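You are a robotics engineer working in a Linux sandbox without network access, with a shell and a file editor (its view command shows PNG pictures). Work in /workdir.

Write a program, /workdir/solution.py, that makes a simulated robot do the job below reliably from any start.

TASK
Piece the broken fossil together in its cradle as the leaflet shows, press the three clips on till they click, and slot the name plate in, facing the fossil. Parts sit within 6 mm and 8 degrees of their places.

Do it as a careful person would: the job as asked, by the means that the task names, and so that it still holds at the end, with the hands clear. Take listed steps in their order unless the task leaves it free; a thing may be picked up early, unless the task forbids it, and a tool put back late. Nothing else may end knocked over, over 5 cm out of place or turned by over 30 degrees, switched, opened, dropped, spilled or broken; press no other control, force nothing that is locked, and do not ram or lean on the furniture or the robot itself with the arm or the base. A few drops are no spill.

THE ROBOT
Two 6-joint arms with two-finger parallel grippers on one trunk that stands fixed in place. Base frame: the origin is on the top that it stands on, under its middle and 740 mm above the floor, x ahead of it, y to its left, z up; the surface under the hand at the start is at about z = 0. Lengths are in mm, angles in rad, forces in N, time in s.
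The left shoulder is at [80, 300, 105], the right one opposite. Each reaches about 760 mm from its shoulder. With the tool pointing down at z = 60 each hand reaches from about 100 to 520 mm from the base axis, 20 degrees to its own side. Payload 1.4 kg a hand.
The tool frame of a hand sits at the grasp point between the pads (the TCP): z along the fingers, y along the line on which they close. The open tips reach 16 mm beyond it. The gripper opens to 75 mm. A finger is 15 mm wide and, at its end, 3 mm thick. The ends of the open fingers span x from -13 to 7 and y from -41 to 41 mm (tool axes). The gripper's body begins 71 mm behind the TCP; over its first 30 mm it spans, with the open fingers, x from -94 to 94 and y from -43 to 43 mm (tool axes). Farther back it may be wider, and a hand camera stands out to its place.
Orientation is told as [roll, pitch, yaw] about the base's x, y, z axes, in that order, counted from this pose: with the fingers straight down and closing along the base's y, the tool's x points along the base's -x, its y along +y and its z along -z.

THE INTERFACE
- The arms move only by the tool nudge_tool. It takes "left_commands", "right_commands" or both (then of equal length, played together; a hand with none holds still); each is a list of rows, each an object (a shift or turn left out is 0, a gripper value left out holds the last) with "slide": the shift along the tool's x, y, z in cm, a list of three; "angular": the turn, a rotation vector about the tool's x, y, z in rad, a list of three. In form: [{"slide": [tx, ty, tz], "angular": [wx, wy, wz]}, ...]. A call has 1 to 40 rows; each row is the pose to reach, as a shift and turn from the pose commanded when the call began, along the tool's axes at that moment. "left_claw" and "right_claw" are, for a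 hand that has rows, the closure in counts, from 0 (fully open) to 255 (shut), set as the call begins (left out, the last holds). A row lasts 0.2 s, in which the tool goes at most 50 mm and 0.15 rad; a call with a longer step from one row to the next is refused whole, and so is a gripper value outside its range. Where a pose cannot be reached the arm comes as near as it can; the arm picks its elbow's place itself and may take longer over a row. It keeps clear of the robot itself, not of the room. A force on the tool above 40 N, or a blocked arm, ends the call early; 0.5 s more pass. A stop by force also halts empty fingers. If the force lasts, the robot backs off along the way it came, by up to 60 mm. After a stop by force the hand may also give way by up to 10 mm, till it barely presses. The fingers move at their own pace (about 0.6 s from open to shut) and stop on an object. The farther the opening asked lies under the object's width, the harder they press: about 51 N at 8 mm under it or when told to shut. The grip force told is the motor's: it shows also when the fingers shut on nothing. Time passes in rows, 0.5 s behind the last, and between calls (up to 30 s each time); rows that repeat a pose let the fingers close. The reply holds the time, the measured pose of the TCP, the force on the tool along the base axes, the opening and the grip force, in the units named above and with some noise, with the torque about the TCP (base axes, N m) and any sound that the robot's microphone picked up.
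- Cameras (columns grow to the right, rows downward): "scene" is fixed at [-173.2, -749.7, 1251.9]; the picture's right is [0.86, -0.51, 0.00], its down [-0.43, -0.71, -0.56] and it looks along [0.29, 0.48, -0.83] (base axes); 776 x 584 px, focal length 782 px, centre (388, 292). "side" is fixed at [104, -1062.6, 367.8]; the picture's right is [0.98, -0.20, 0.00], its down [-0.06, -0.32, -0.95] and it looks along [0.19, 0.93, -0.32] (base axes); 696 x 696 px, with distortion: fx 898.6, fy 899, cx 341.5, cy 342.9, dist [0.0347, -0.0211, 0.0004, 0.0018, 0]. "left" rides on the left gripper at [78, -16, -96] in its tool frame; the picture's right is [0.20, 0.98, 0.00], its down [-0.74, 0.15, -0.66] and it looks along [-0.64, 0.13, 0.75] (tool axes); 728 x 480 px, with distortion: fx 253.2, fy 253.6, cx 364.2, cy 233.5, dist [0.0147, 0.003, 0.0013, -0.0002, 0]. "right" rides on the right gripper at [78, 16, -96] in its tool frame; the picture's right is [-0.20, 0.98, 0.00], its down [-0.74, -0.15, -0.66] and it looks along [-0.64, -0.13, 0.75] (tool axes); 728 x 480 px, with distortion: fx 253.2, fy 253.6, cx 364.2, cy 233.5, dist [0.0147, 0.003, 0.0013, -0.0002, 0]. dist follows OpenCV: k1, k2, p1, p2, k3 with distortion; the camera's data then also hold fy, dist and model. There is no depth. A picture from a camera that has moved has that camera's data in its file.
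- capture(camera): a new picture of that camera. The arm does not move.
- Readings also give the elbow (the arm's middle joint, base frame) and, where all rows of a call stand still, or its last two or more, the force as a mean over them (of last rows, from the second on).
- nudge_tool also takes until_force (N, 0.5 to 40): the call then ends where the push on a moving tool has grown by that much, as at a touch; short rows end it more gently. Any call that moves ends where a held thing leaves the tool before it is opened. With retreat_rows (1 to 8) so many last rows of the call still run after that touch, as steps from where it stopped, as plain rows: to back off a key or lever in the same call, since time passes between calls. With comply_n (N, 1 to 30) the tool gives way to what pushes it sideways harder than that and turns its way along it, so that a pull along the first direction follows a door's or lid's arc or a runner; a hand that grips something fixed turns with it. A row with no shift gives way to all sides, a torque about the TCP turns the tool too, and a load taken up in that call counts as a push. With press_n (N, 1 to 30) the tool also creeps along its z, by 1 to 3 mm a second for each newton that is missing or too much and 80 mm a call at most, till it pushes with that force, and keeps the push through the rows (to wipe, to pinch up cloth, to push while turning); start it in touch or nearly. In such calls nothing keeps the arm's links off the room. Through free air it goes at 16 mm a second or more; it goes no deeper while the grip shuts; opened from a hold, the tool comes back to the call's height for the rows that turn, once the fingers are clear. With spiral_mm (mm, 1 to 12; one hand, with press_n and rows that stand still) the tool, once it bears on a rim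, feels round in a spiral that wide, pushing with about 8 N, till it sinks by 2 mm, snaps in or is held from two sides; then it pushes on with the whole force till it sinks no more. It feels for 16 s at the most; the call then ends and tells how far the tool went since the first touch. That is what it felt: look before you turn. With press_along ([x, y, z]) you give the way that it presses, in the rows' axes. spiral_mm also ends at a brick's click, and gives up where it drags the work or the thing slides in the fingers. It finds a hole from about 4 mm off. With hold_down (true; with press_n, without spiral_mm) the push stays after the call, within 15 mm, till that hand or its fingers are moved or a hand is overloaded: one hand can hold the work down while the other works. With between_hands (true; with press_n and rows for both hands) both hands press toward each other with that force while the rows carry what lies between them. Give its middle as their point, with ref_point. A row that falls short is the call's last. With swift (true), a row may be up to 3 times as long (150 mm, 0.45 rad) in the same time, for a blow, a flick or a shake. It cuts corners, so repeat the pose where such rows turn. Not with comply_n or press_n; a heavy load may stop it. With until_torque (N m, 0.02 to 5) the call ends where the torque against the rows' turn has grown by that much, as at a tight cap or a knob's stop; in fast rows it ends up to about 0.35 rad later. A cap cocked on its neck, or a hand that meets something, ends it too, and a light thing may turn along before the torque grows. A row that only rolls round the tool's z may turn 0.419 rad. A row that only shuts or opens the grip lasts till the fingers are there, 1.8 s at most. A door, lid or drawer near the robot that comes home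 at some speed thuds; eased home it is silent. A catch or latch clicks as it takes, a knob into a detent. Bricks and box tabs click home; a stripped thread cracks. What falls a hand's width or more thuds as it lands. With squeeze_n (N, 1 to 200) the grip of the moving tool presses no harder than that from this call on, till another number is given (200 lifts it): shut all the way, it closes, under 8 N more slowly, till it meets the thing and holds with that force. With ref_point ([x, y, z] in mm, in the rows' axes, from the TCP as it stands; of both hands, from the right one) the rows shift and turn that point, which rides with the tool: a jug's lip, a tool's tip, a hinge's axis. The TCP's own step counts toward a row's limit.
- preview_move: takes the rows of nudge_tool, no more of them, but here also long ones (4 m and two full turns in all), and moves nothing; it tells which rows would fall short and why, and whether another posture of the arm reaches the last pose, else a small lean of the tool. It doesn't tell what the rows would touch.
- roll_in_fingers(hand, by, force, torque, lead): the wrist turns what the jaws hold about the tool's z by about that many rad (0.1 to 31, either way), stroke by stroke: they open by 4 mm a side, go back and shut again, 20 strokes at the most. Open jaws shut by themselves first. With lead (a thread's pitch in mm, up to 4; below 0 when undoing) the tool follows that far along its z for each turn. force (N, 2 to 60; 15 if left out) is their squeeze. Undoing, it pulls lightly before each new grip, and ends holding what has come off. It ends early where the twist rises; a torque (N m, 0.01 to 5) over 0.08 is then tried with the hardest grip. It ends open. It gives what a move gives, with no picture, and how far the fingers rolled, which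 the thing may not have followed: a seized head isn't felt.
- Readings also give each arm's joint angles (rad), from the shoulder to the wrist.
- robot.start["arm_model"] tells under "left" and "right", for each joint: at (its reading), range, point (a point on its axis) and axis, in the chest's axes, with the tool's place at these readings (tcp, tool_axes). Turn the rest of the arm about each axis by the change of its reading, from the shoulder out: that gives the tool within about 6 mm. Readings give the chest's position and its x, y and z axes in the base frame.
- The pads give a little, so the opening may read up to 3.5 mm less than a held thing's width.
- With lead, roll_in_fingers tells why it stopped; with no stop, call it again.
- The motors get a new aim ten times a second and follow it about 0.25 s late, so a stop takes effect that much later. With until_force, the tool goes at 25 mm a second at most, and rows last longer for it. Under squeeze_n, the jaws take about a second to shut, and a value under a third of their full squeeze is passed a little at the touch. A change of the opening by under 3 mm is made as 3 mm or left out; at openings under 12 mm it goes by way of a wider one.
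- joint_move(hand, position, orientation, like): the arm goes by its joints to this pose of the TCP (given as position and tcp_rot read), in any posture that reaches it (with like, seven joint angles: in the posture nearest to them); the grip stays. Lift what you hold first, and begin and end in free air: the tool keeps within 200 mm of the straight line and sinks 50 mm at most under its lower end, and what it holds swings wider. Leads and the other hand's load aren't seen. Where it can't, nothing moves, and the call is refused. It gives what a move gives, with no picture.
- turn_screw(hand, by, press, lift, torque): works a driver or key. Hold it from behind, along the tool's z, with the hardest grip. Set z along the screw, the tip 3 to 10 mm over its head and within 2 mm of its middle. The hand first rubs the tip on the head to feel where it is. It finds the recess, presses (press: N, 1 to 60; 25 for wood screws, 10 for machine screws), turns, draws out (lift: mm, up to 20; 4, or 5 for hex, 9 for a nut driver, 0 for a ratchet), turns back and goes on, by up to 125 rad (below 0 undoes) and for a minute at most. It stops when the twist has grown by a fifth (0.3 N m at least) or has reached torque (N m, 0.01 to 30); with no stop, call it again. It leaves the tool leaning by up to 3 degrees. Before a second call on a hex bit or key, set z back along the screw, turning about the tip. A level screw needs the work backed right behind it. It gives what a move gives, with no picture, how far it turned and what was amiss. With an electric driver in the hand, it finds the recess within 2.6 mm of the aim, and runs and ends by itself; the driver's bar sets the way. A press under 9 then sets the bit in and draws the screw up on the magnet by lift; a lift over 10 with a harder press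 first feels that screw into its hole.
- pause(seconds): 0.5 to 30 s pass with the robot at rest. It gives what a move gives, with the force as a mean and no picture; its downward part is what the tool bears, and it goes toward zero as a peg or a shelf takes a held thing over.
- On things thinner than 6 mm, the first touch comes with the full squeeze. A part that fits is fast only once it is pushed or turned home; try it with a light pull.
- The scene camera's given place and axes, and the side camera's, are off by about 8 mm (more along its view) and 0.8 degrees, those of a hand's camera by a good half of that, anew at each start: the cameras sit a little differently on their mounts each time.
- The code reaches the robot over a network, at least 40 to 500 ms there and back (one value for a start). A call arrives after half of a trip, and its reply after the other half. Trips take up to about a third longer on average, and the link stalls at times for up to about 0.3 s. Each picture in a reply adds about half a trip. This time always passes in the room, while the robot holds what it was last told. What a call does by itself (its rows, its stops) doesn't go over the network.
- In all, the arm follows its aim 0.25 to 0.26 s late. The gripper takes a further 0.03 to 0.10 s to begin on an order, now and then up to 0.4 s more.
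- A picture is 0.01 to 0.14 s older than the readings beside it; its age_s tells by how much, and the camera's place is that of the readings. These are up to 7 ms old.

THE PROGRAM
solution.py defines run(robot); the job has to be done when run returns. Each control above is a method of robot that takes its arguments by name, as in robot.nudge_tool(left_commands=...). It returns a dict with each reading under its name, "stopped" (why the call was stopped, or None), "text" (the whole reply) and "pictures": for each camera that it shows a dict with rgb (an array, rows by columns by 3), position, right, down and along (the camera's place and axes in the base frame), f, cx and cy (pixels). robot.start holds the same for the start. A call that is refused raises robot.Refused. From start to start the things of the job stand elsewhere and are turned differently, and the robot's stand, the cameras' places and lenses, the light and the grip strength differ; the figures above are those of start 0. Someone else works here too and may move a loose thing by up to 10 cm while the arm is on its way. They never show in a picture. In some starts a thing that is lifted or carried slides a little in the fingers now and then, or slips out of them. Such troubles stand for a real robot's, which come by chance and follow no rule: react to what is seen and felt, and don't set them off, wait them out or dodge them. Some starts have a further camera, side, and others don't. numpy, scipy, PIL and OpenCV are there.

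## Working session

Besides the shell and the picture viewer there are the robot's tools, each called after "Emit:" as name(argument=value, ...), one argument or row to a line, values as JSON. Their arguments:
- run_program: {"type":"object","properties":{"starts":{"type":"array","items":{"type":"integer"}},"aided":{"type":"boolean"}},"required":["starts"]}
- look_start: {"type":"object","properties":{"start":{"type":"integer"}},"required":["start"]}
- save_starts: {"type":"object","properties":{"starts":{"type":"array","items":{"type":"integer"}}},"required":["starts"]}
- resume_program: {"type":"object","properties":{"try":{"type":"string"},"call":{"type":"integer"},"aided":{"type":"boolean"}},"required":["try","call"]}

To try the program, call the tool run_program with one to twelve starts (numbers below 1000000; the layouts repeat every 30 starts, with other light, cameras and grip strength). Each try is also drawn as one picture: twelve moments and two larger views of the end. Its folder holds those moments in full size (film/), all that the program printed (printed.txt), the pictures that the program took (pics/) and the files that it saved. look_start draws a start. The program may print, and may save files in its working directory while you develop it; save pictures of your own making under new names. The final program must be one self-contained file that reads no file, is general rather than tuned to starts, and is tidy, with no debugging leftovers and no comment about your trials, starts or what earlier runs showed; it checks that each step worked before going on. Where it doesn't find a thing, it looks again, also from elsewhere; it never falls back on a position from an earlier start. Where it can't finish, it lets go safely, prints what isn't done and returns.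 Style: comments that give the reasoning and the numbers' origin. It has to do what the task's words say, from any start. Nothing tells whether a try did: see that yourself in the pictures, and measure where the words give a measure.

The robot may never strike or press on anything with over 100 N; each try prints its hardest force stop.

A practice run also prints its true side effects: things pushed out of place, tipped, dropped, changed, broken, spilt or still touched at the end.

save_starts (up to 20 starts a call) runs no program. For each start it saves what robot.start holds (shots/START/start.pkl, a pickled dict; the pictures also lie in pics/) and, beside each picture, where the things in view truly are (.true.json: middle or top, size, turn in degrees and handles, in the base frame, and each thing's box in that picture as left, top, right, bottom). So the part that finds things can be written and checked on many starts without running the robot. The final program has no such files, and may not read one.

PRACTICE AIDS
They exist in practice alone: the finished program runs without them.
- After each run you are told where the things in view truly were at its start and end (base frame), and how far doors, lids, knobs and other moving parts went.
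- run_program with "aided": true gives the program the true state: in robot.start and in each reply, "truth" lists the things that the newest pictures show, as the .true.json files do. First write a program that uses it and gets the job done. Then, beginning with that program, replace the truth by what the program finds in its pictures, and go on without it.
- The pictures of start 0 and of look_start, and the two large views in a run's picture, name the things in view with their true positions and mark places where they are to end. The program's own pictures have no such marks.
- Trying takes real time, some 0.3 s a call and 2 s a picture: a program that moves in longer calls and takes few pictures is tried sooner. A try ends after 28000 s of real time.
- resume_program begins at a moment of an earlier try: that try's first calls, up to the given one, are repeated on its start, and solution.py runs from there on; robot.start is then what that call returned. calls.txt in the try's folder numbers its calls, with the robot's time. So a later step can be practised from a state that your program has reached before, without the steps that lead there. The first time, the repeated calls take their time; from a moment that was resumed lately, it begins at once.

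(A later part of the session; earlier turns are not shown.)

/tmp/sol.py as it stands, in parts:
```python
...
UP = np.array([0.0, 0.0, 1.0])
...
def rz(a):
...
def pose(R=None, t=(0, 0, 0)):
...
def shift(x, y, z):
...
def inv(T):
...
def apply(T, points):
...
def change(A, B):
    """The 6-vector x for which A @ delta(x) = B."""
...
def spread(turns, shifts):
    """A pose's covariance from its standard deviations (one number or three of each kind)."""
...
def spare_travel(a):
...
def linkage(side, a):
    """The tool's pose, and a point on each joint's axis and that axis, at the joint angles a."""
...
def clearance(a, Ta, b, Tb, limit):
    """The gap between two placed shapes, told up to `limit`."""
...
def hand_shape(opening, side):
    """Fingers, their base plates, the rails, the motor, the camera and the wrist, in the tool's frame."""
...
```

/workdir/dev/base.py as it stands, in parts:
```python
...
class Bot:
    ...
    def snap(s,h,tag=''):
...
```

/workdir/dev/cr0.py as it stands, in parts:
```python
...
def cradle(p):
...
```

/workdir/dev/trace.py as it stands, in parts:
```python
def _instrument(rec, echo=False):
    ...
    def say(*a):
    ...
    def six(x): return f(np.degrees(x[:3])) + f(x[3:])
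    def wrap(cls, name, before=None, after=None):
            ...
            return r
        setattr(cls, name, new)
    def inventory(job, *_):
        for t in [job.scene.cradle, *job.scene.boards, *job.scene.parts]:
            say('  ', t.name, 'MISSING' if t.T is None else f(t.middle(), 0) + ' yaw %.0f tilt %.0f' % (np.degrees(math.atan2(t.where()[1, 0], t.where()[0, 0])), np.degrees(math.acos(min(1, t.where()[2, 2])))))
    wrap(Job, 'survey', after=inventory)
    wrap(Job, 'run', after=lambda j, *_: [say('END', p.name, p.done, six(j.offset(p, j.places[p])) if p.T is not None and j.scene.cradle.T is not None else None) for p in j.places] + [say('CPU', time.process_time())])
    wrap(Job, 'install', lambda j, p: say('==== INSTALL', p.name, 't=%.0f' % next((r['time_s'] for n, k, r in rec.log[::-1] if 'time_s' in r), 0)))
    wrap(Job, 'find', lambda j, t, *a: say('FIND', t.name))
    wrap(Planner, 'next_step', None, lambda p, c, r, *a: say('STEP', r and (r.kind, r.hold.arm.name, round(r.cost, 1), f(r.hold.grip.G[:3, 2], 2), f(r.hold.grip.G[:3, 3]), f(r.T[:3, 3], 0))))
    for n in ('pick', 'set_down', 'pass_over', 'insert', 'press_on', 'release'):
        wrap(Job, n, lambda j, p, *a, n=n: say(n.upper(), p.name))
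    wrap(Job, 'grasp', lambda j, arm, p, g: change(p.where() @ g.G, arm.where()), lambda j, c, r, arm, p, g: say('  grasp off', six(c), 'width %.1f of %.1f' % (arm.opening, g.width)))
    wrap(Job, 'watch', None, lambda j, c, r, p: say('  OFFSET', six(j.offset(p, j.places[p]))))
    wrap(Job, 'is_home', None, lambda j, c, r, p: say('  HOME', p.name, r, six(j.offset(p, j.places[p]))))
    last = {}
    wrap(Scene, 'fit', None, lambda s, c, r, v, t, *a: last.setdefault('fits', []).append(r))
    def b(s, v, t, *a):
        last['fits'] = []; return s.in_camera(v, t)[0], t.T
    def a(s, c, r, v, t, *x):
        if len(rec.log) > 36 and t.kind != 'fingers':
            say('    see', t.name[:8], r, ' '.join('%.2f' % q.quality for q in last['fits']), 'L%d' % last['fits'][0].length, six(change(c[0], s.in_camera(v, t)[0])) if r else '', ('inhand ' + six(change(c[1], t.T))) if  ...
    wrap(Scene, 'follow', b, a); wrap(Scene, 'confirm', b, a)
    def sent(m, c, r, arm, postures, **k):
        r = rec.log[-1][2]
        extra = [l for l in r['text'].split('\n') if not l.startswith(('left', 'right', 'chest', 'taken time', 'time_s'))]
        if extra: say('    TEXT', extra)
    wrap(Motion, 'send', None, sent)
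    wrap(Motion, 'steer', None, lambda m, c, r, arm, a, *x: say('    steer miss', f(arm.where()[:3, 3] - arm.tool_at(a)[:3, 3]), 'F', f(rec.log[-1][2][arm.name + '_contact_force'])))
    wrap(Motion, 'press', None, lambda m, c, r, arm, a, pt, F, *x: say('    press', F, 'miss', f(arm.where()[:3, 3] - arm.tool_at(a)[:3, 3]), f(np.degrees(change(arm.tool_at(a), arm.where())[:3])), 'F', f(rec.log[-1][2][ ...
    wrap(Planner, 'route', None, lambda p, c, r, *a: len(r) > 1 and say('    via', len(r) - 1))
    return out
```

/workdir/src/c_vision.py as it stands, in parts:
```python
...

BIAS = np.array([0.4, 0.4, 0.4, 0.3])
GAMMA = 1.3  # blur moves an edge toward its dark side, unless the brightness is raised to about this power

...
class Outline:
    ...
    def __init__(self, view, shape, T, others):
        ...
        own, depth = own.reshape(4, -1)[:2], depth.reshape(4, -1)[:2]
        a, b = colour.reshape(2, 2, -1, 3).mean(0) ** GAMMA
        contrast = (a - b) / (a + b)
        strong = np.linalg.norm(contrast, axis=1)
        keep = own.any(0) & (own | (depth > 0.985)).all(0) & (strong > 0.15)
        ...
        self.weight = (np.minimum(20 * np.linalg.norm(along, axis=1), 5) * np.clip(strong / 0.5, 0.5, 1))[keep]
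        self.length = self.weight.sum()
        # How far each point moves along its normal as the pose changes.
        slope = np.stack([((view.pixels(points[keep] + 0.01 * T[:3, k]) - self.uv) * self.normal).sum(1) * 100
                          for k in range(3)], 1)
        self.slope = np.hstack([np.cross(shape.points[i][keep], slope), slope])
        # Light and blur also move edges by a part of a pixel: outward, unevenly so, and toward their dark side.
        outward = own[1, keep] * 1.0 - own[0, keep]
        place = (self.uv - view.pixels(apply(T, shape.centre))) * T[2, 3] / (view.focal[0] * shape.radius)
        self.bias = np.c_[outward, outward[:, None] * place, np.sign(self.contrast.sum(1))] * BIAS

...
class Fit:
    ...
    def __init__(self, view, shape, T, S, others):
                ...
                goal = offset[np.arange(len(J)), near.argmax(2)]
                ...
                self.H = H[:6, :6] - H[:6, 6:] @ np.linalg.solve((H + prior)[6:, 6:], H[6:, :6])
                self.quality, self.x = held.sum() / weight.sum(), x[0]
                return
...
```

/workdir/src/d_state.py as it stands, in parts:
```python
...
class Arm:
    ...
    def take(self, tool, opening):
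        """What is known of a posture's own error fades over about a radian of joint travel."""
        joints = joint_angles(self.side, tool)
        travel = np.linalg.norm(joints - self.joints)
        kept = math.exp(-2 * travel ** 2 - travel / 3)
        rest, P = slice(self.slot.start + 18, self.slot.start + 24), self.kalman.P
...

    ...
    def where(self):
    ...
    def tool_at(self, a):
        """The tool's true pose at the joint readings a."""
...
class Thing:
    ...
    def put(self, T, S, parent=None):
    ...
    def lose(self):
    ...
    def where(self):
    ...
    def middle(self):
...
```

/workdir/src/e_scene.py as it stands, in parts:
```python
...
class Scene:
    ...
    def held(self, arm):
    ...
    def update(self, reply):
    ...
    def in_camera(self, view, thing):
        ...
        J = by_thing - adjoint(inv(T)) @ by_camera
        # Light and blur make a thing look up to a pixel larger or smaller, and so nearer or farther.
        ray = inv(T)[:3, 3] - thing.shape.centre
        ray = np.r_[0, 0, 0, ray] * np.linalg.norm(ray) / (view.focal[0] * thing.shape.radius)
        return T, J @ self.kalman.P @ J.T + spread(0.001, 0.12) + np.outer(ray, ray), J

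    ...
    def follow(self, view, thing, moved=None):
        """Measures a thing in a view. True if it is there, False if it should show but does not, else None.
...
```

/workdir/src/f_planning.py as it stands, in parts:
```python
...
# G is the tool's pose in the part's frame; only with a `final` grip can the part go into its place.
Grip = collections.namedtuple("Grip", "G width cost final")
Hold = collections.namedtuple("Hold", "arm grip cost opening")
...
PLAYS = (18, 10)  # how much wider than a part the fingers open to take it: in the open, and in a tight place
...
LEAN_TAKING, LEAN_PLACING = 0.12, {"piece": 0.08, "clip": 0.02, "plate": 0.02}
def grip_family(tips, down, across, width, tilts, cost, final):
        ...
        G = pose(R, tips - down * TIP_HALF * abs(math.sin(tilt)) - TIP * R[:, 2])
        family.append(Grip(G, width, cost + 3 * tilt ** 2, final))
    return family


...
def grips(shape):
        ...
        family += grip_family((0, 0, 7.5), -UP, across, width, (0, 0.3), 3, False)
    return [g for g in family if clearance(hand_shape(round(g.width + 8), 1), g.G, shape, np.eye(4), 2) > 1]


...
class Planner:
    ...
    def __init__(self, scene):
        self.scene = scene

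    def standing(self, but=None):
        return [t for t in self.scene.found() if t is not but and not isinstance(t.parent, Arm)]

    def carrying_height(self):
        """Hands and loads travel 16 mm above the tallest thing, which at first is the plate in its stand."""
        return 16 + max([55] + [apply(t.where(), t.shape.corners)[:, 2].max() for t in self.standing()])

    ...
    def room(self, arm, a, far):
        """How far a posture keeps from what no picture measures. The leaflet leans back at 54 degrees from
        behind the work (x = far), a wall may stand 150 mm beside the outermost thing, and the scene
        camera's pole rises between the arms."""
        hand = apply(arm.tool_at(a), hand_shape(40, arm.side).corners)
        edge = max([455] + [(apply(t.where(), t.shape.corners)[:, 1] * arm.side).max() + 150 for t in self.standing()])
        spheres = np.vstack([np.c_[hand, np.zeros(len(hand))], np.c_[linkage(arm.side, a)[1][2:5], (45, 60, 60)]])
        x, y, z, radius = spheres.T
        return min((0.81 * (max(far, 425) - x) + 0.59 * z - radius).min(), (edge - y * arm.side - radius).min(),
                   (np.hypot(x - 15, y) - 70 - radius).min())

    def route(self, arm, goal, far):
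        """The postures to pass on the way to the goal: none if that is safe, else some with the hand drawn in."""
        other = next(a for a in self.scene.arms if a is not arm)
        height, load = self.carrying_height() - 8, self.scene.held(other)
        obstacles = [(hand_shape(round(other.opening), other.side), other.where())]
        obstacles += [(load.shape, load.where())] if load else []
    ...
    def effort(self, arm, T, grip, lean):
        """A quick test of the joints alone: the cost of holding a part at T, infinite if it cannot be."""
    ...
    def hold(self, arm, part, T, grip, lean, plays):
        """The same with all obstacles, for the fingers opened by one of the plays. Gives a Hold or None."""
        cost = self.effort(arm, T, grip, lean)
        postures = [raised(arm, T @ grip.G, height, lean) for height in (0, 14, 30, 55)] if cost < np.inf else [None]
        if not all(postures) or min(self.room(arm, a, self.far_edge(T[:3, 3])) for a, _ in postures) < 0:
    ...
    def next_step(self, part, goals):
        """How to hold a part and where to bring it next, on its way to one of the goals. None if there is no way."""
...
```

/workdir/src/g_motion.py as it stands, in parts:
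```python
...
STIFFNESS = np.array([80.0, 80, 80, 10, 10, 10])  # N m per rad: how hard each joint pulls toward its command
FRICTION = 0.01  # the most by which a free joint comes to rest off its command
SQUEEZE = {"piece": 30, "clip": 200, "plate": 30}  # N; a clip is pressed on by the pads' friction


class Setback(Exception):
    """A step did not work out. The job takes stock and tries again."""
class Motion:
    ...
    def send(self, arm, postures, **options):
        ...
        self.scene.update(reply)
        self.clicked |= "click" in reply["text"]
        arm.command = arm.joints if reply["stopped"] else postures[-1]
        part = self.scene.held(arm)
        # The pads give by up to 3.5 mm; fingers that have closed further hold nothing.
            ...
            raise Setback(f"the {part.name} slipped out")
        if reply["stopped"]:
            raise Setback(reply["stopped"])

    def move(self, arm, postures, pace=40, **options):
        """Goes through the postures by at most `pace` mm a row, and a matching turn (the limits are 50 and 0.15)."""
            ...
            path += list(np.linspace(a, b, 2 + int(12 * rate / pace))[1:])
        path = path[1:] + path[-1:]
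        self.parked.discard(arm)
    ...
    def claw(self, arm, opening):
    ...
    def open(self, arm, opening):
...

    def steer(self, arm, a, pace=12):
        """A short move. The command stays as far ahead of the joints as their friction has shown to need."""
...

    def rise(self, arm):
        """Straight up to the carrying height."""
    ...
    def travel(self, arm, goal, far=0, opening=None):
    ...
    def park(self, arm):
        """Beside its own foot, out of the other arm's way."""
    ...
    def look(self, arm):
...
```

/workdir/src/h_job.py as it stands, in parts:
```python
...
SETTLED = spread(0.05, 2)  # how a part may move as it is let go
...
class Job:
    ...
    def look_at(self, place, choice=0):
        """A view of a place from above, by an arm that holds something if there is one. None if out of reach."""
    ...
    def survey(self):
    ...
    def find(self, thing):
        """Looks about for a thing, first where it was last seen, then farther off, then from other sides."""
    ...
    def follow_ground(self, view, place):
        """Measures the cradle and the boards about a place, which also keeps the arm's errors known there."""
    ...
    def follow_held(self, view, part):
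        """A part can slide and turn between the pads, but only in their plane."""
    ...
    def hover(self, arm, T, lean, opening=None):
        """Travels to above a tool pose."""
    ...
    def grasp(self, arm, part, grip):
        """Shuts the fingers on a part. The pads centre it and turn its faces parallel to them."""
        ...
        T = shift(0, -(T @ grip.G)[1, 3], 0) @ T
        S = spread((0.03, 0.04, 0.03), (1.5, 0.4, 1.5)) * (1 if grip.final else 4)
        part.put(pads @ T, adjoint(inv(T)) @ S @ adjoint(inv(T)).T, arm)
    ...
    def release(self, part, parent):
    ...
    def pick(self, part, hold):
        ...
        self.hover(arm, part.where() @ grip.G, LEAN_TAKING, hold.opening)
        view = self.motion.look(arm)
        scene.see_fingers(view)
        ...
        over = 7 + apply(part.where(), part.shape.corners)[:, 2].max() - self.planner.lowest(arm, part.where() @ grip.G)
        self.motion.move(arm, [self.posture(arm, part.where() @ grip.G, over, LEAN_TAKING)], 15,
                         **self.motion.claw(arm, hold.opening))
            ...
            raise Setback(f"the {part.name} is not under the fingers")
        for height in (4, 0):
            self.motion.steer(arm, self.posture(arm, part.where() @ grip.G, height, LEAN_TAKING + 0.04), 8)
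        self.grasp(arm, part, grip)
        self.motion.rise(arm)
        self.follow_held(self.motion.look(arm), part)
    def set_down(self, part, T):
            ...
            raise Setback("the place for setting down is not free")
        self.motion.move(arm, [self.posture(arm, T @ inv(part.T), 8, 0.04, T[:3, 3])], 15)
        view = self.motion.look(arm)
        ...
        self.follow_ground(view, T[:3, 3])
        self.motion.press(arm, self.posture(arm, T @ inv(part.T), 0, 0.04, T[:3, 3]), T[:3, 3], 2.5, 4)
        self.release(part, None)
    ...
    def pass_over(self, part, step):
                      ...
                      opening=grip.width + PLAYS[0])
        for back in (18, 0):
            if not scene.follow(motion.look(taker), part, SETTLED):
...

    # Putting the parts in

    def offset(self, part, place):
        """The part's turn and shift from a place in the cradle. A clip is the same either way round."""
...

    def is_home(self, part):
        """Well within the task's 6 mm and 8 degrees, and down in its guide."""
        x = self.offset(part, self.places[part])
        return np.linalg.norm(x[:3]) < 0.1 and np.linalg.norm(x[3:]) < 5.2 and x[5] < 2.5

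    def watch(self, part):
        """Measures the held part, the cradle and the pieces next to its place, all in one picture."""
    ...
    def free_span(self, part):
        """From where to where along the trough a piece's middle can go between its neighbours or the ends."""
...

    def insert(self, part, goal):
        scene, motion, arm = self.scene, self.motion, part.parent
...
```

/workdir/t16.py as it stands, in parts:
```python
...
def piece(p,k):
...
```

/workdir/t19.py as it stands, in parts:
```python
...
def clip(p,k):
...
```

```bash
cd /workdir && cat > dev/ed.py <<'E'
def sub(f,a,b):
    f='/workdir/src/'+f if '/' not in f else f
    s=open(f).read(); assert s.count(a)==1,(f,a[:70],s.count(a)); open(f,'w').write(s.replace(a,b))
def between(f,a,b,new):
    f='/workdir/src/'+f if '/' not in f else f
    s=open(f).read(); assert s.count(a)==1,(f,a,s.count(a)); i=s.index(a); j=s.index(b,i+1) if b else len(s); open(f,'w').write(s[:i]+new+s[j:])
E
python - <<'E'
from dev.ed import *
f='c_vision.py'
sub(f,'BIAS = np.array([0.4, 0.4, 0.4, 0.3])\n','')
sub(f,'''by a part of a pixel: outward, unevenly so, and toward their dark side.''','''by some 0.4 pixels: outward, unevenly so, and toward their dark side.''')
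sub(f,'np.c_[outward, outward[:, None] * place, np.sign(self.contrast.sum(1))] * BIAS','0.4 * np.c_[outward, outward[:, None] * place, np.sign(self.contrast.sum(1))]')
sub(f,'''        self.length = self.weight.sum()
''','''        self.length = self.weight.sum()
        # Edges that run across most others count more: they alone hold a long thing along its length.
        common = (self.normal.T * self.weight) @ self.normal / (self.length + 1) + 0.1 * np.eye(2)
        self.weight = self.weight * (self.normal @ np.linalg.inv(common) * self.normal).sum(1)
''')
sub(f,'self.quality, self.x = held.sum() / weight.sum(), x[0]','self.quality = held.sum() / weight.sum()')
f='d_state.py'
sub(f,'kept = math.exp(-2 * travel ** 2 - travel / 3)','kept = math.exp(-2 * travel ** 2 - travel / 3 - min(3 * travel, 0.03))')
sub(f,'"""What is known of a posture\'s own error fades over about a radian of joint travel."""','"""What is known of a posture\'s own error fades over about a radian of joint travel, and a little\n        with any move or touch."""')
f='e_scene.py'
sub(f,'''        # Light and blur make a thing look up to a pixel larger or smaller, and so nearer or farther.
        ray = inv(T)[:3, 3] - thing.shape.centre
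        ray = np.r_[0, 0, 0, ray] * np.linalg.norm(ray) / (view.focal[0] * thing.shape.radius)
''','''        # A thing may look a pixel too large or too small, and so too near or too far. A held one looks
        # the same in each picture, so its errors do not average out.
        ray = inv(T)[:3, 3] - thing.shape.centre
        pixels = 3 if thing.parent is view.arm and thing is not self.fingers else 1
        ray = np.r_[0, 0, 0, ray] * pixels * np.linalg.norm(ray) / (view.focal[0] * thing.shape.radius)
''')
f='f_planning.py'
sub(f,'"Grip", "G width cost final")','"Grip", "G width cost final number")')
sub(f,'cost + 3 * tilt ** 2, final))','cost + 3 * tilt ** 2, final, None))')
sub(f,'''    return [g for g in family if clearance(hand_shape(round(g.width + 8), 1), g.G, shape, np.eye(4), 2) > 1]''',
'''    return [g._replace(number=n) for n, g in enumerate(family)
            if clearance(hand_shape(round(g.width + 8), 1), g.G, shape, np.eye(4), 2) > 1]''')
sub(f,'''        self.scene = scene

    def standing''','''        self.scene = scene
        self.failures = collections.Counter()

    def shun(self, part, hold):
        """A hold that did not work out costs more from now on, so that another is tried."""
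        self.failures[part, hold.arm, hold.grip.number] += 1

    def standing''')
between(f,'        """How far a posture keeps from what no picture measures.','    def route(','''        """How far a posture keeps from what no picture measures. The leaflet leans back at 54 degrees from
        behind the work (x = far), a wall may stand 150 mm beside the outermost thing, and the scene
        camera's pole rises between the arms. The robot itself keeps a hand 92 mm from its arm's foot."""
        read, points, _ = linkage(arm.side, a)
        corners = hand_shape(40, arm.side).corners
        edge = max([455] + [(apply(t.where(), t.shape.corners)[:, 1] * arm.side).max() + 150 for t in self.standing()])
        x, y, z = np.vstack([apply(arm.tool_at(a), corners), points[2:5]]).T
        radius = np.r_[np.zeros(len(corners)), 45, 60, 60]
        hand = apply(read, corners)
        foot = np.clip(hand, points[0] * [1, 1, 0], points[0])
        return min((0.81 * (max(far, 425) - x) + 0.59 * z - radius).min(), (edge - y * arm.side - radius).min(),
                   (np.hypot(x - 15, y) - 70 - radius).min(), np.linalg.norm(hand - foot, axis=1).min() - 92,
                   hand[:, 0].min() - 25)

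''')
sub(f,'''        cost = self.effort(arm, T, grip, lean)
''','''        cost = self.effort(arm, T, grip, lean) + 2 * self.failures[part, arm, grip.number]
''')
f='g_motion.py'
sub(f,'''SQUEEZE =''','''# A fading shake (rad) frees the joints of their friction; with these signs the fingertips hardly move.
SHAKE = np.outer([0.014, -0.012, 0.01, -0.008, 0.006, -0.004, 0.002, 0, 0], [1, 1, -1, 1, -1, 1])
SQUEEZE =''')
between(f,'        self.clicked |= "click"','        part = self.scene.held(arm)','''        self.clicked |= any(sound in reply["text"].partition("heard")[2] for sound in ("snap", "click"))
        trouble = reply["stopped"] or "out of reach" in reply["text"] and "the arm fell short"
        arm.command = arm.joints if trouble else postures[-1]
''')
sub(f,'''        if reply["stopped"]:
            raise Setback(reply["stopped"])
''','''        if trouble:
            raise Setback(trouble)
''')
sub(f,'def move(self, arm, postures, pace=40, **options):','def move(self, arm, postures, pace=40, shake=False, **options):')
sub(f,'path = path[1:] + path[-1:]','path = path[1:] + (list(path[-1] + SHAKE) if shake else path[-1:])')
between(f,'    def steer(','    def rise(','''    def settle(self, arm, a, pace=12, **options):
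        """An exact move in free air. As the joints then rest on their command, they tell where that truly is."""
        self.move(arm, [a], pace, shake=True, **options)
        arm.command = a + 0.7 * np.clip(arm.joints - a, -2 * FRICTION, 2 * FRICTION)

    def press(self, arm, a, point, force, pace=6):
        """Goes to a posture and on by as much as makes the soft joints push on a point with a force (a vector)."""
        self.move(arm, [pressing(arm, a, point, force)], pace)

''')
sub(f,'''class Setback(Exception):''','''def pressing(arm, a, point, force):
    _, points, axes = linkage(arm.side, a)
    return a + (axes * np.cross(point - points, force)).sum(1) / 1000 / STIFFNESS


class Setback(Exception):''')
f='h_job.py'
sub(f,'''ENTRY =''','''# Where a part is aimed, one hop after another, till it drops into its guide: a sunflower spiral 3 mm wide.
AIMS = [np.zeros(2)] + [0.65 * math.sqrt(k) * rz(2.4 * k - 0.8)[:2, 0] for k in range(22)]
ENTRY =''')
sub(f,'S = spread((0.03, 0.04, 0.03), (1.5, 0.4, 1.5)) * (1 if grip.final else 4)','S = spread((0.02, 0.025, 0.02), (1, 0.4, 0.8)) * (1 if grip.final else 4)')
between(f,'        self.motion.move(arm, [self.posture(arm, part.where() @ grip.G, over','        view = self.motion.look(arm)','''        self.motion.settle(arm, self.posture(arm, part.where() @ grip.G, over, LEAN_TAKING), 15,
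                           **self.motion.claw(arm, hold.opening))
''')
between(f,'        for height in (4, 0):','        self.grasp(arm, part, grip)\n        self.motion.rise','''        self.motion.settle(arm, self.posture(arm, part.where() @ grip.G, 0, LEAN_TAKING + 0.04), 7)
''')
sub(f,'''        self.motion.move(arm, [self.posture(arm, T @ inv(part.T), 8, 0.04, T[:3, 3])], 15)''','''        self.motion.settle(arm, self.posture(arm, T @ inv(part.T), 8, 0.04, T[:3, 3]), 15)''')
sub(f,'''        self.motion.press(arm, self.posture(arm, T @ inv(part.T), 0, 0.04, T[:3, 3]), T[:3, 3], 2.5, 4)''','''        self.motion.move(arm, [self.posture(arm, T @ inv(part.T), -3, 0.04, T[:3, 3])], 4)''')
between(f,'        for back in (18, 0):','    # Putting the parts in','''        leaving = taker
        try:
            for back in (18, 0):
                if not scene.follow(motion.look(taker), part, SETTLED):
                    raise Setback(f"the other hand does not see the {part.name}")
                motion.settle(taker, self.posture(taker, part.where() @ grip.G @ shift(0, 0, -back), 0, 0.04), 8)
            opening = part.grip.width + PLAYS[0]
            self.grasp(taker, part, grip)
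            leaving = giver
            motion.open(giver, opening)
        finally:
            motion.move(leaving, [self.posture(leaving, leaving.where() @ shift(0, 0, -50), 0, 0.2)], 12)
        self.follow_held(motion.look(taker), part)

''')
between(f,'    def is_home(','    def watch(','''    def is_home(self, part):
        """Down in its guide, and within the task's 6 mm and 8 degrees."""
        x = self.offset(part, self.places[part])
        return np.linalg.norm(x[:3]) < 0.11 and np.linalg.norm(x[3:5]) < 5.5 and x[5] < ENTRY[part.kind] / 2 + 0.3

''')
between(f,'    def insert(',None,'''    def aim(self, part, place, height, aside=(0, 0)):
        """The posture that holds a part over a place in the cradle."""
        T = self.scene.cradle.T @ place @ shift(*aside, 0)
        return self.posture(part.parent, T @ inv(part.T), height, LEAN_PLACING[part.kind], T[:3, 3])

    def enter(self, part, place):
        """Gets a part into its guide. The arm is too soft to drag it over the rim, so it hops."""
        entry, trim = ENTRY[part.kind], np.zeros(2)
        for k, aim in enumerate(AIMS):
            lift = max(self.offset(part, place)[5], entry) + 5 if k else entry + 4
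            self.motion.move(part.parent, [self.aim(part, place, h, aim + trim) for h in (lift, lift, -2, -2)], 4)
            if k % 4 == 1 or self.offset(part, place)[5] < entry / 2 + 0.5:
                self.watch(part)
            x = self.offset(part, place)
            if x[5] < entry / 2 + 0.5:
                return
            trim += 0.5 * np.clip(aim - x[3:5], -2, 2)
        raise Setback(f"the {part.name} does not go in")

    def press_on(self, clip, place):
        """A clip takes 5 to 25 N. The push grows till it is heard to snap."""
        arm, motion = clip.parent, self.motion
        posture, motion.clicked = self.aim(clip, place, 0), False
        try:
            for force in (10, 18, 26, 33):
                if not motion.clicked:
                    motion.press(arm, posture, apply(arm.tool_at(posture), (0, 0, 12)), -force * UP, 10)
        finally:
            motion.move(arm, [posture], 15)
        if not motion.clicked:
            raise Setback(f"the {clip.name} does not click")

    def insert(self, part, goal):
        scene, motion, arm = self.scene, self.motion, part.parent
        place = inv(scene.cradle.T) @ goal
        self.hover(arm, goal @ inv(part.T), LEAN_PLACING[part.kind])
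        self.watch(part)
        for height in (27 if part.kind == "piece" else ENTRY[part.kind] + 12, ENTRY[part.kind] + 4):
            if part.kind == "piece":  # it goes down a little short of its wider neighbour
                low, high = self.free_span(part)
                place[0, 3] = max(high - 3, (low + high) / 2)
            motion.settle(arm, self.aim(part, place, height), 10)
            self.watch(part)
        self.enter(part, place)
        if part.kind == "clip":
            self.press_on(part, place)
        elif part.kind == "piece" and high - low > 7:
            # The trough is only 5 mm longer than the fossil, so each gap is closed to leave room for the last piece.
            posture = self.aim(part, place, 0, (high - place[0, 3], 0))
            motion.press(arm, posture, part.middle(), 2.5 * scene.cradle.T[:3, 0] - UP, 4)
        self.release(part, scene.cradle)
        if part.kind == "clip":
            part.put(place, spread(0.005, 0.3), scene.cradle)
            part.done = True
        motion.rise(arm)
        view = motion.look(arm)
        self.follow_ground(view, part.middle())
        if scene.cradle.T is not None and not part.done:
            if not scene.follow(view, part, SETTLED):
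                part.lose()
                raise Setback(f"the {part.name} is not where it was let go")
            part.done = self.is_home(part)

    def install(self, part):
        """Takes one step after another with a part, and plans anew after each."""
        scene, planner = self.scene, self.planner
        for _ in range(20):
            step = None
            try:
                for thing in (scene.cradle, part):
                    if thing.T is None:
                        self.find(thing)
                if part.done:
                    return
                goal = scene.cradle.T @ self.places[part]
                step = planner.next_step(part, [goal] + [goal @ pose(rz(np.pi))] * (part.kind == "clip"))
                if step is None:
                    raise LookupError(f"no arm can bring the {part.name} to its place")
                if not isinstance(part.parent, Arm):
                    self.pick(part, step.hold)
                elif step.kind == "home":
                    self.insert(part, step.T)
                else:
                    planner.shun(part, step.hold)
                    self.set_down(part, step.T) if step.kind == "down" else self.pass_over(part, step)
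            except Setback as setback:
                print(f"Trying again: {setback}.")
                if step is not None:
                    planner.shun(part, step.hold)
        raise LookupError(f"the {part.name} could not be put in")

    def inspect(self, parts):
        """Looks again at parts that were put in, since later ones may have shifted them."""
        scene, unseen = self.scene, list(parts)
        for choice, part in itertools.product(range(2), parts):
            view = self.look_at(part.middle(), choice) if part in unseen and scene.cradle.T is not None else None
            if view is not None:
                self.follow_ground(view, part.middle())
                for other in list(unseen if scene.cradle.T is not None else []):
                    if np.linalg.norm(other.middle() - part.middle()) < 100 and scene.follow(view, other, SETTLED):
                        unseen.remove(other)
                        other.done = other.kind == "clip" or self.is_home(other)
        for part in unseen:
            part.lose()

    def run(self):
        scene = self.scene
        try:
            self.survey()
            for parts in (scene.pieces[::-1], scene.clips + [scene.plate]):
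                for _ in range(3):
                    for part in parts:
                        self.install(part)
                    self.inspect(parts)
                    if all(part.done for part in parts):
                        break
        except LookupError as trouble:
            print(f"Stopping: {trouble}.")
        for arm in self.scene.arms:
            self.motion.park(arm)
        left = [part.name for part in self.places if not part.done]
        print("Not done: " + ", ".join(left) if left else "The fossil is mounted.")


def run(robot):
    Job(robot).run()
''')
t='dev/trace.py'
between(t,"    wrap(Motion, 'steer'","    wrap(Planner, 'route'",'''    wrap(Motion, 'settle', None, lambda m, c, r, arm, a, *x, **k: say('    settle miss', f(arm.where()[:3, 3] - arm.tool_at(a)[:3, 3]), f((arm.joints - a) * 1e3, 0)))
    wrap(Motion, 'press', None, lambda m, c, r, arm, a, pt, F, *x: say('    press', f(F), 'miss', f(arm.where()[:3, 3] - arm.tool_at(a)[:3, 3]), f(np.degrees(change(arm.tool_at(a), arm.where())[:3])), 'F', f(rec.log[-1][2][arm.name + '_contact_force']), 'spare %.2f' % spare_travel(arm.command)))
    wrap(Job, 'enter', lambda j, p, pl: last.update(enter=(j, p, pl), n=0), lambda j, c, r, p, pl: (say('  ENTERED', p.kind, last['n']), last.pop('enter')))
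    def hop(m, c, r, arm, ps, *a, **k):
        if 'enter' in last and len(ps) == 4 and last['enter'][1].T is not None:
            j, p, pl = last['enter']; last['n'] += 1; say('    hop', six(j.offset(p, pl)), 'F', f(rec.log[-1][2][arm.name + '_contact_force']))
    wrap(Motion, 'move', None, hop)
''')
sub(t,"extra = [l for l in r['text'].split('\\n') if not l.startswith(('left', 'right', 'chest', 'taken time', 'time_s'))]","extra = [l for l in r['text'].split('\\n') if not l.startswith(('left_', 'right_', 'chest', 'taken time', 'time_s', 'left joints', 'right joints'))]")
sub(t,"'press_on', 'release'):","'press_on'):")
sub(t,"    wrap(Job, 'find',","    wrap(Job, 'inspect', lambda j, p: say('==== INSPECT'))\n    wrap(Job, 'find',")
sub(t,"round(r.cost, 1)","'%.1f' % r.cost")
E
cat t40.py; cat t34.py | head -50
```

```text
from dev.load import *
def layout(s,seed=None):
    st=pickle.load(open(f'shots/{s}/start.pkl','rb'));S=Scene(st);th=truth('start%d'%s)
    if seed is not None:
        rng=np.random.default_rng(seed)
        for a in S.arms.values(): a.errors[:6]+=rng.normal(size=6)*Arm.DEVIATION[:6]*0.8
    def P(t,sh,z=None):
        R=rz(np.radians(t['yaw']))@ry(np.pi/2 if t['tilt']>60 else 0);T=pose(R,np.array(t['centre'])-R@sh.centre)
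        if z is not None: T[2,3]=z
        return T
    I=np.eye(6)
    S.cradle.put(P([t for t in th if 'cradle' in t['name']][0],CRADLE,0),I)
    for b,t in zip(S.boards,[t for t in th if 'board' in t['name']]): b.put(P(t,BOARD,0),I)
    tp=[t for t in th if t['name']=='fossil piece'];tp.sort(key=lambda t:t['size'][1])
    if len(tp)<9 or len([t for t in th if t['name']=='bridge clip'])<3: print('incomplete truth',len(tp))
    for p,t in list(zip(S.pieces,tp))+list(zip(S.clips,[t for t in th if t['name']=='bridge clip'])):
        p.put(S.resting(p,P(t,p.shape),0.1,1)[0],I)
    T=P([t for t in th if 'plate' in t['name']][0],PLATE,9);S.plate.put(T,I);S.stand.put(T,I)
    return S
def simulate(s,seed=None):
    S=layout(s,seed);PL=Planner(S);C=S.cradle.T;out='%2d '%s;t0=time.time()
    todo=[(S.pieces[k],C@shift(PIECE_X[k],TROUGH_Y,DECK+.3),'p%d'%k) for k in range(8,-1,-1)]+[(c,C@shift(x,TROUGH_Y,DECK),'c') for c,x in zip(S.clips,STUDS_X)]+[(S.plate,C@shift(0,SLOT_Y,DECK),'P')]
    for part,goal,nm in todo:
        if part.T is None: continue
        out+=' '+nm+':'
        for n in range(4):
            g=goal
            if part.kind=='clip':
                steps=[PL.next_step(part,goal@pose(rz(a))) for a in(0,np.pi)];steps=[x for x in steps if x]
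                st=min(steps,key=lambda x:['home','down','pass'].index(x.kind)) if steps else None
            else: st=PL.next_step(part,goal)
            if st is None: out+='FAIL';break
            out+=st.hold.arm.name[0].upper()+{'home':'','down':'v','pass':'>'}[st.kind]
            if st.hold.cost>3: out+='(%.0f)'%st.hold.cost
            if st.kind=='pass': part.put(inv(st.taker.grip.G),np.eye(6),st.taker.arm);part.grip=st.taker.grip
            else: part.put(st.T,np.eye(6))
            if st.kind=='home': break
        part.put(goal,np.eye(6));part.done=True
    print(out,'%.0fs'%(time.time()-t0),flush=True)
if __name__=='__main__':
    for s in sys.argv[1:]: simulate(int(s))
from t30 import *
import os
def cached(run):
    f='/tmp/S_'+run.split('/')[-1]+'.pkl'
    if not os.path.exists(f):
        S,V,tt=analyse(run)
        pickle.dump((S.kalman.P,[a.errors for a in S.arms],[(t.T,S.boards.index(t.parent) if t.parent else None) for t in (S.cradle,*S.boards,S.stand,S.plate)],list(S.tints.values())),open(f,'wb'))
    st,_=load(run);S=Scene(st);V=survey_views(run,S.arms)
    S.kalman.P,E,Ts,tints=pickle.load(open(f,'rb'))
    for a,e,t in zip(S.arms,E,tints): a.errors=e;S.tints[a]=t
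    for t,(T,p) in zip((S.cradle,*S.boards,S.stand,S.plate),Ts): t.T=T;t.parent=None if p is None else S.boards[p]
    return S,V
def true_poses(S,th):
    """true poses carried into the filter's frame by the nearest board"""
    out={}
    tb=[t for t in th if 'board' in t['name']]
    tp=[t for t in th if t['name']=='fossil piece'];tp.sort(key=lambda t:t['size'][1])
    for k,t in enumerate(tp+[t for t in th if t['name']=='bridge clip']):
        b=min(tb,key=lambda b:np.linalg.norm(np.subtract(b['centre'],t['centre'])));B=min(S.boards,key=lambda B:np.linalg.norm(B.T[:3,3]-b['centre']))
        Tb=min((pose(rz(np.radians(b['yaw']+a)),b['centre'][:2]+[0]) for a in(0,180)),key=lambda T:np.linalg.norm(T[:3,0]-B.T[:3,0]))
        sh=PIECES[k] if k<9 else CLIP
        R=rz(np.radians(t['yaw']))@ry(np.pi/2 if t['tilt']>60 else 0)
        out[k]=B.T@inv(Tb)@pose(R,np.array(t['centre'])-R@sh.centre-[0,0,0.6*(k<9)])
    return out
if __name__=='__main__':
  for s in sys.argv[1:]:
    run='runs/010_start'+s;S,V=cached(run);th=truth(run);TP=true_poses(S,th);known=[t for t in S.found() if t.kind!='board']
    rows={k:[] for k in range(9)};ims=[]
    for i,v in enumerate(V):
        S.recall(v.readings);col=S.colour_map(v,'piece',known);bl=S.blobs(v,col,0.22);C=v.arm.camera()[0]
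        for k in range(9):
            c=apply(TP[k],PIECES[k].centre);uv=v.pixels(apply(inv(C),c));eye=C[:3,3]
            if not v.inside(uv,15) or not S.bare(v,[])[int(uv[1]),int(uv[0])] or np.linalg.norm(c-eye)>1.8*(eye[2]-22): continue
            b=[p for p in bl if np.linalg.norm(p-c)<18]
            g=S.read_top(v,b[0] if b else c+[0,0,2]);r=[x[1] for x in g].index(S.pieces[k])
            T,Sg=S.resting(S.pieces[k],TP[k],0.08,2.5);f=S.try_pose(v,S.pieces[k],T,Sg)
            rows[k].append('v%d%s r%d %.2f%s/%.2f'%(i,'' if b else 'NB',r,g[r][0],'' if np.linalg.norm(change(g[r][2],TP[k])*[20,20,20,1,1,0])<7 else '!',f.quality))
            u,w=uv.astype(int);im=np.pad(v.rgb,((40,40),(40,40),(0,0)))[w:w+80,u:u+80,::-1].copy();im=cv2.resize(im,None,fx=1.6,fy=1.6,interpolation=cv2.INTER_CUBIC)
            cv2.putText(im,'%d v%d %.2f/%.2f'%(k,i,g[r][0],f.quality),(1,10),0,0.38,(0,0,255) if b else (255,0,0),1);ims.append(im)
    print(run)
    for k in range(9): print('  ',k,' | '.join(rows[k]))
    mont(ims,'v/a%s.png'%s,12)
```

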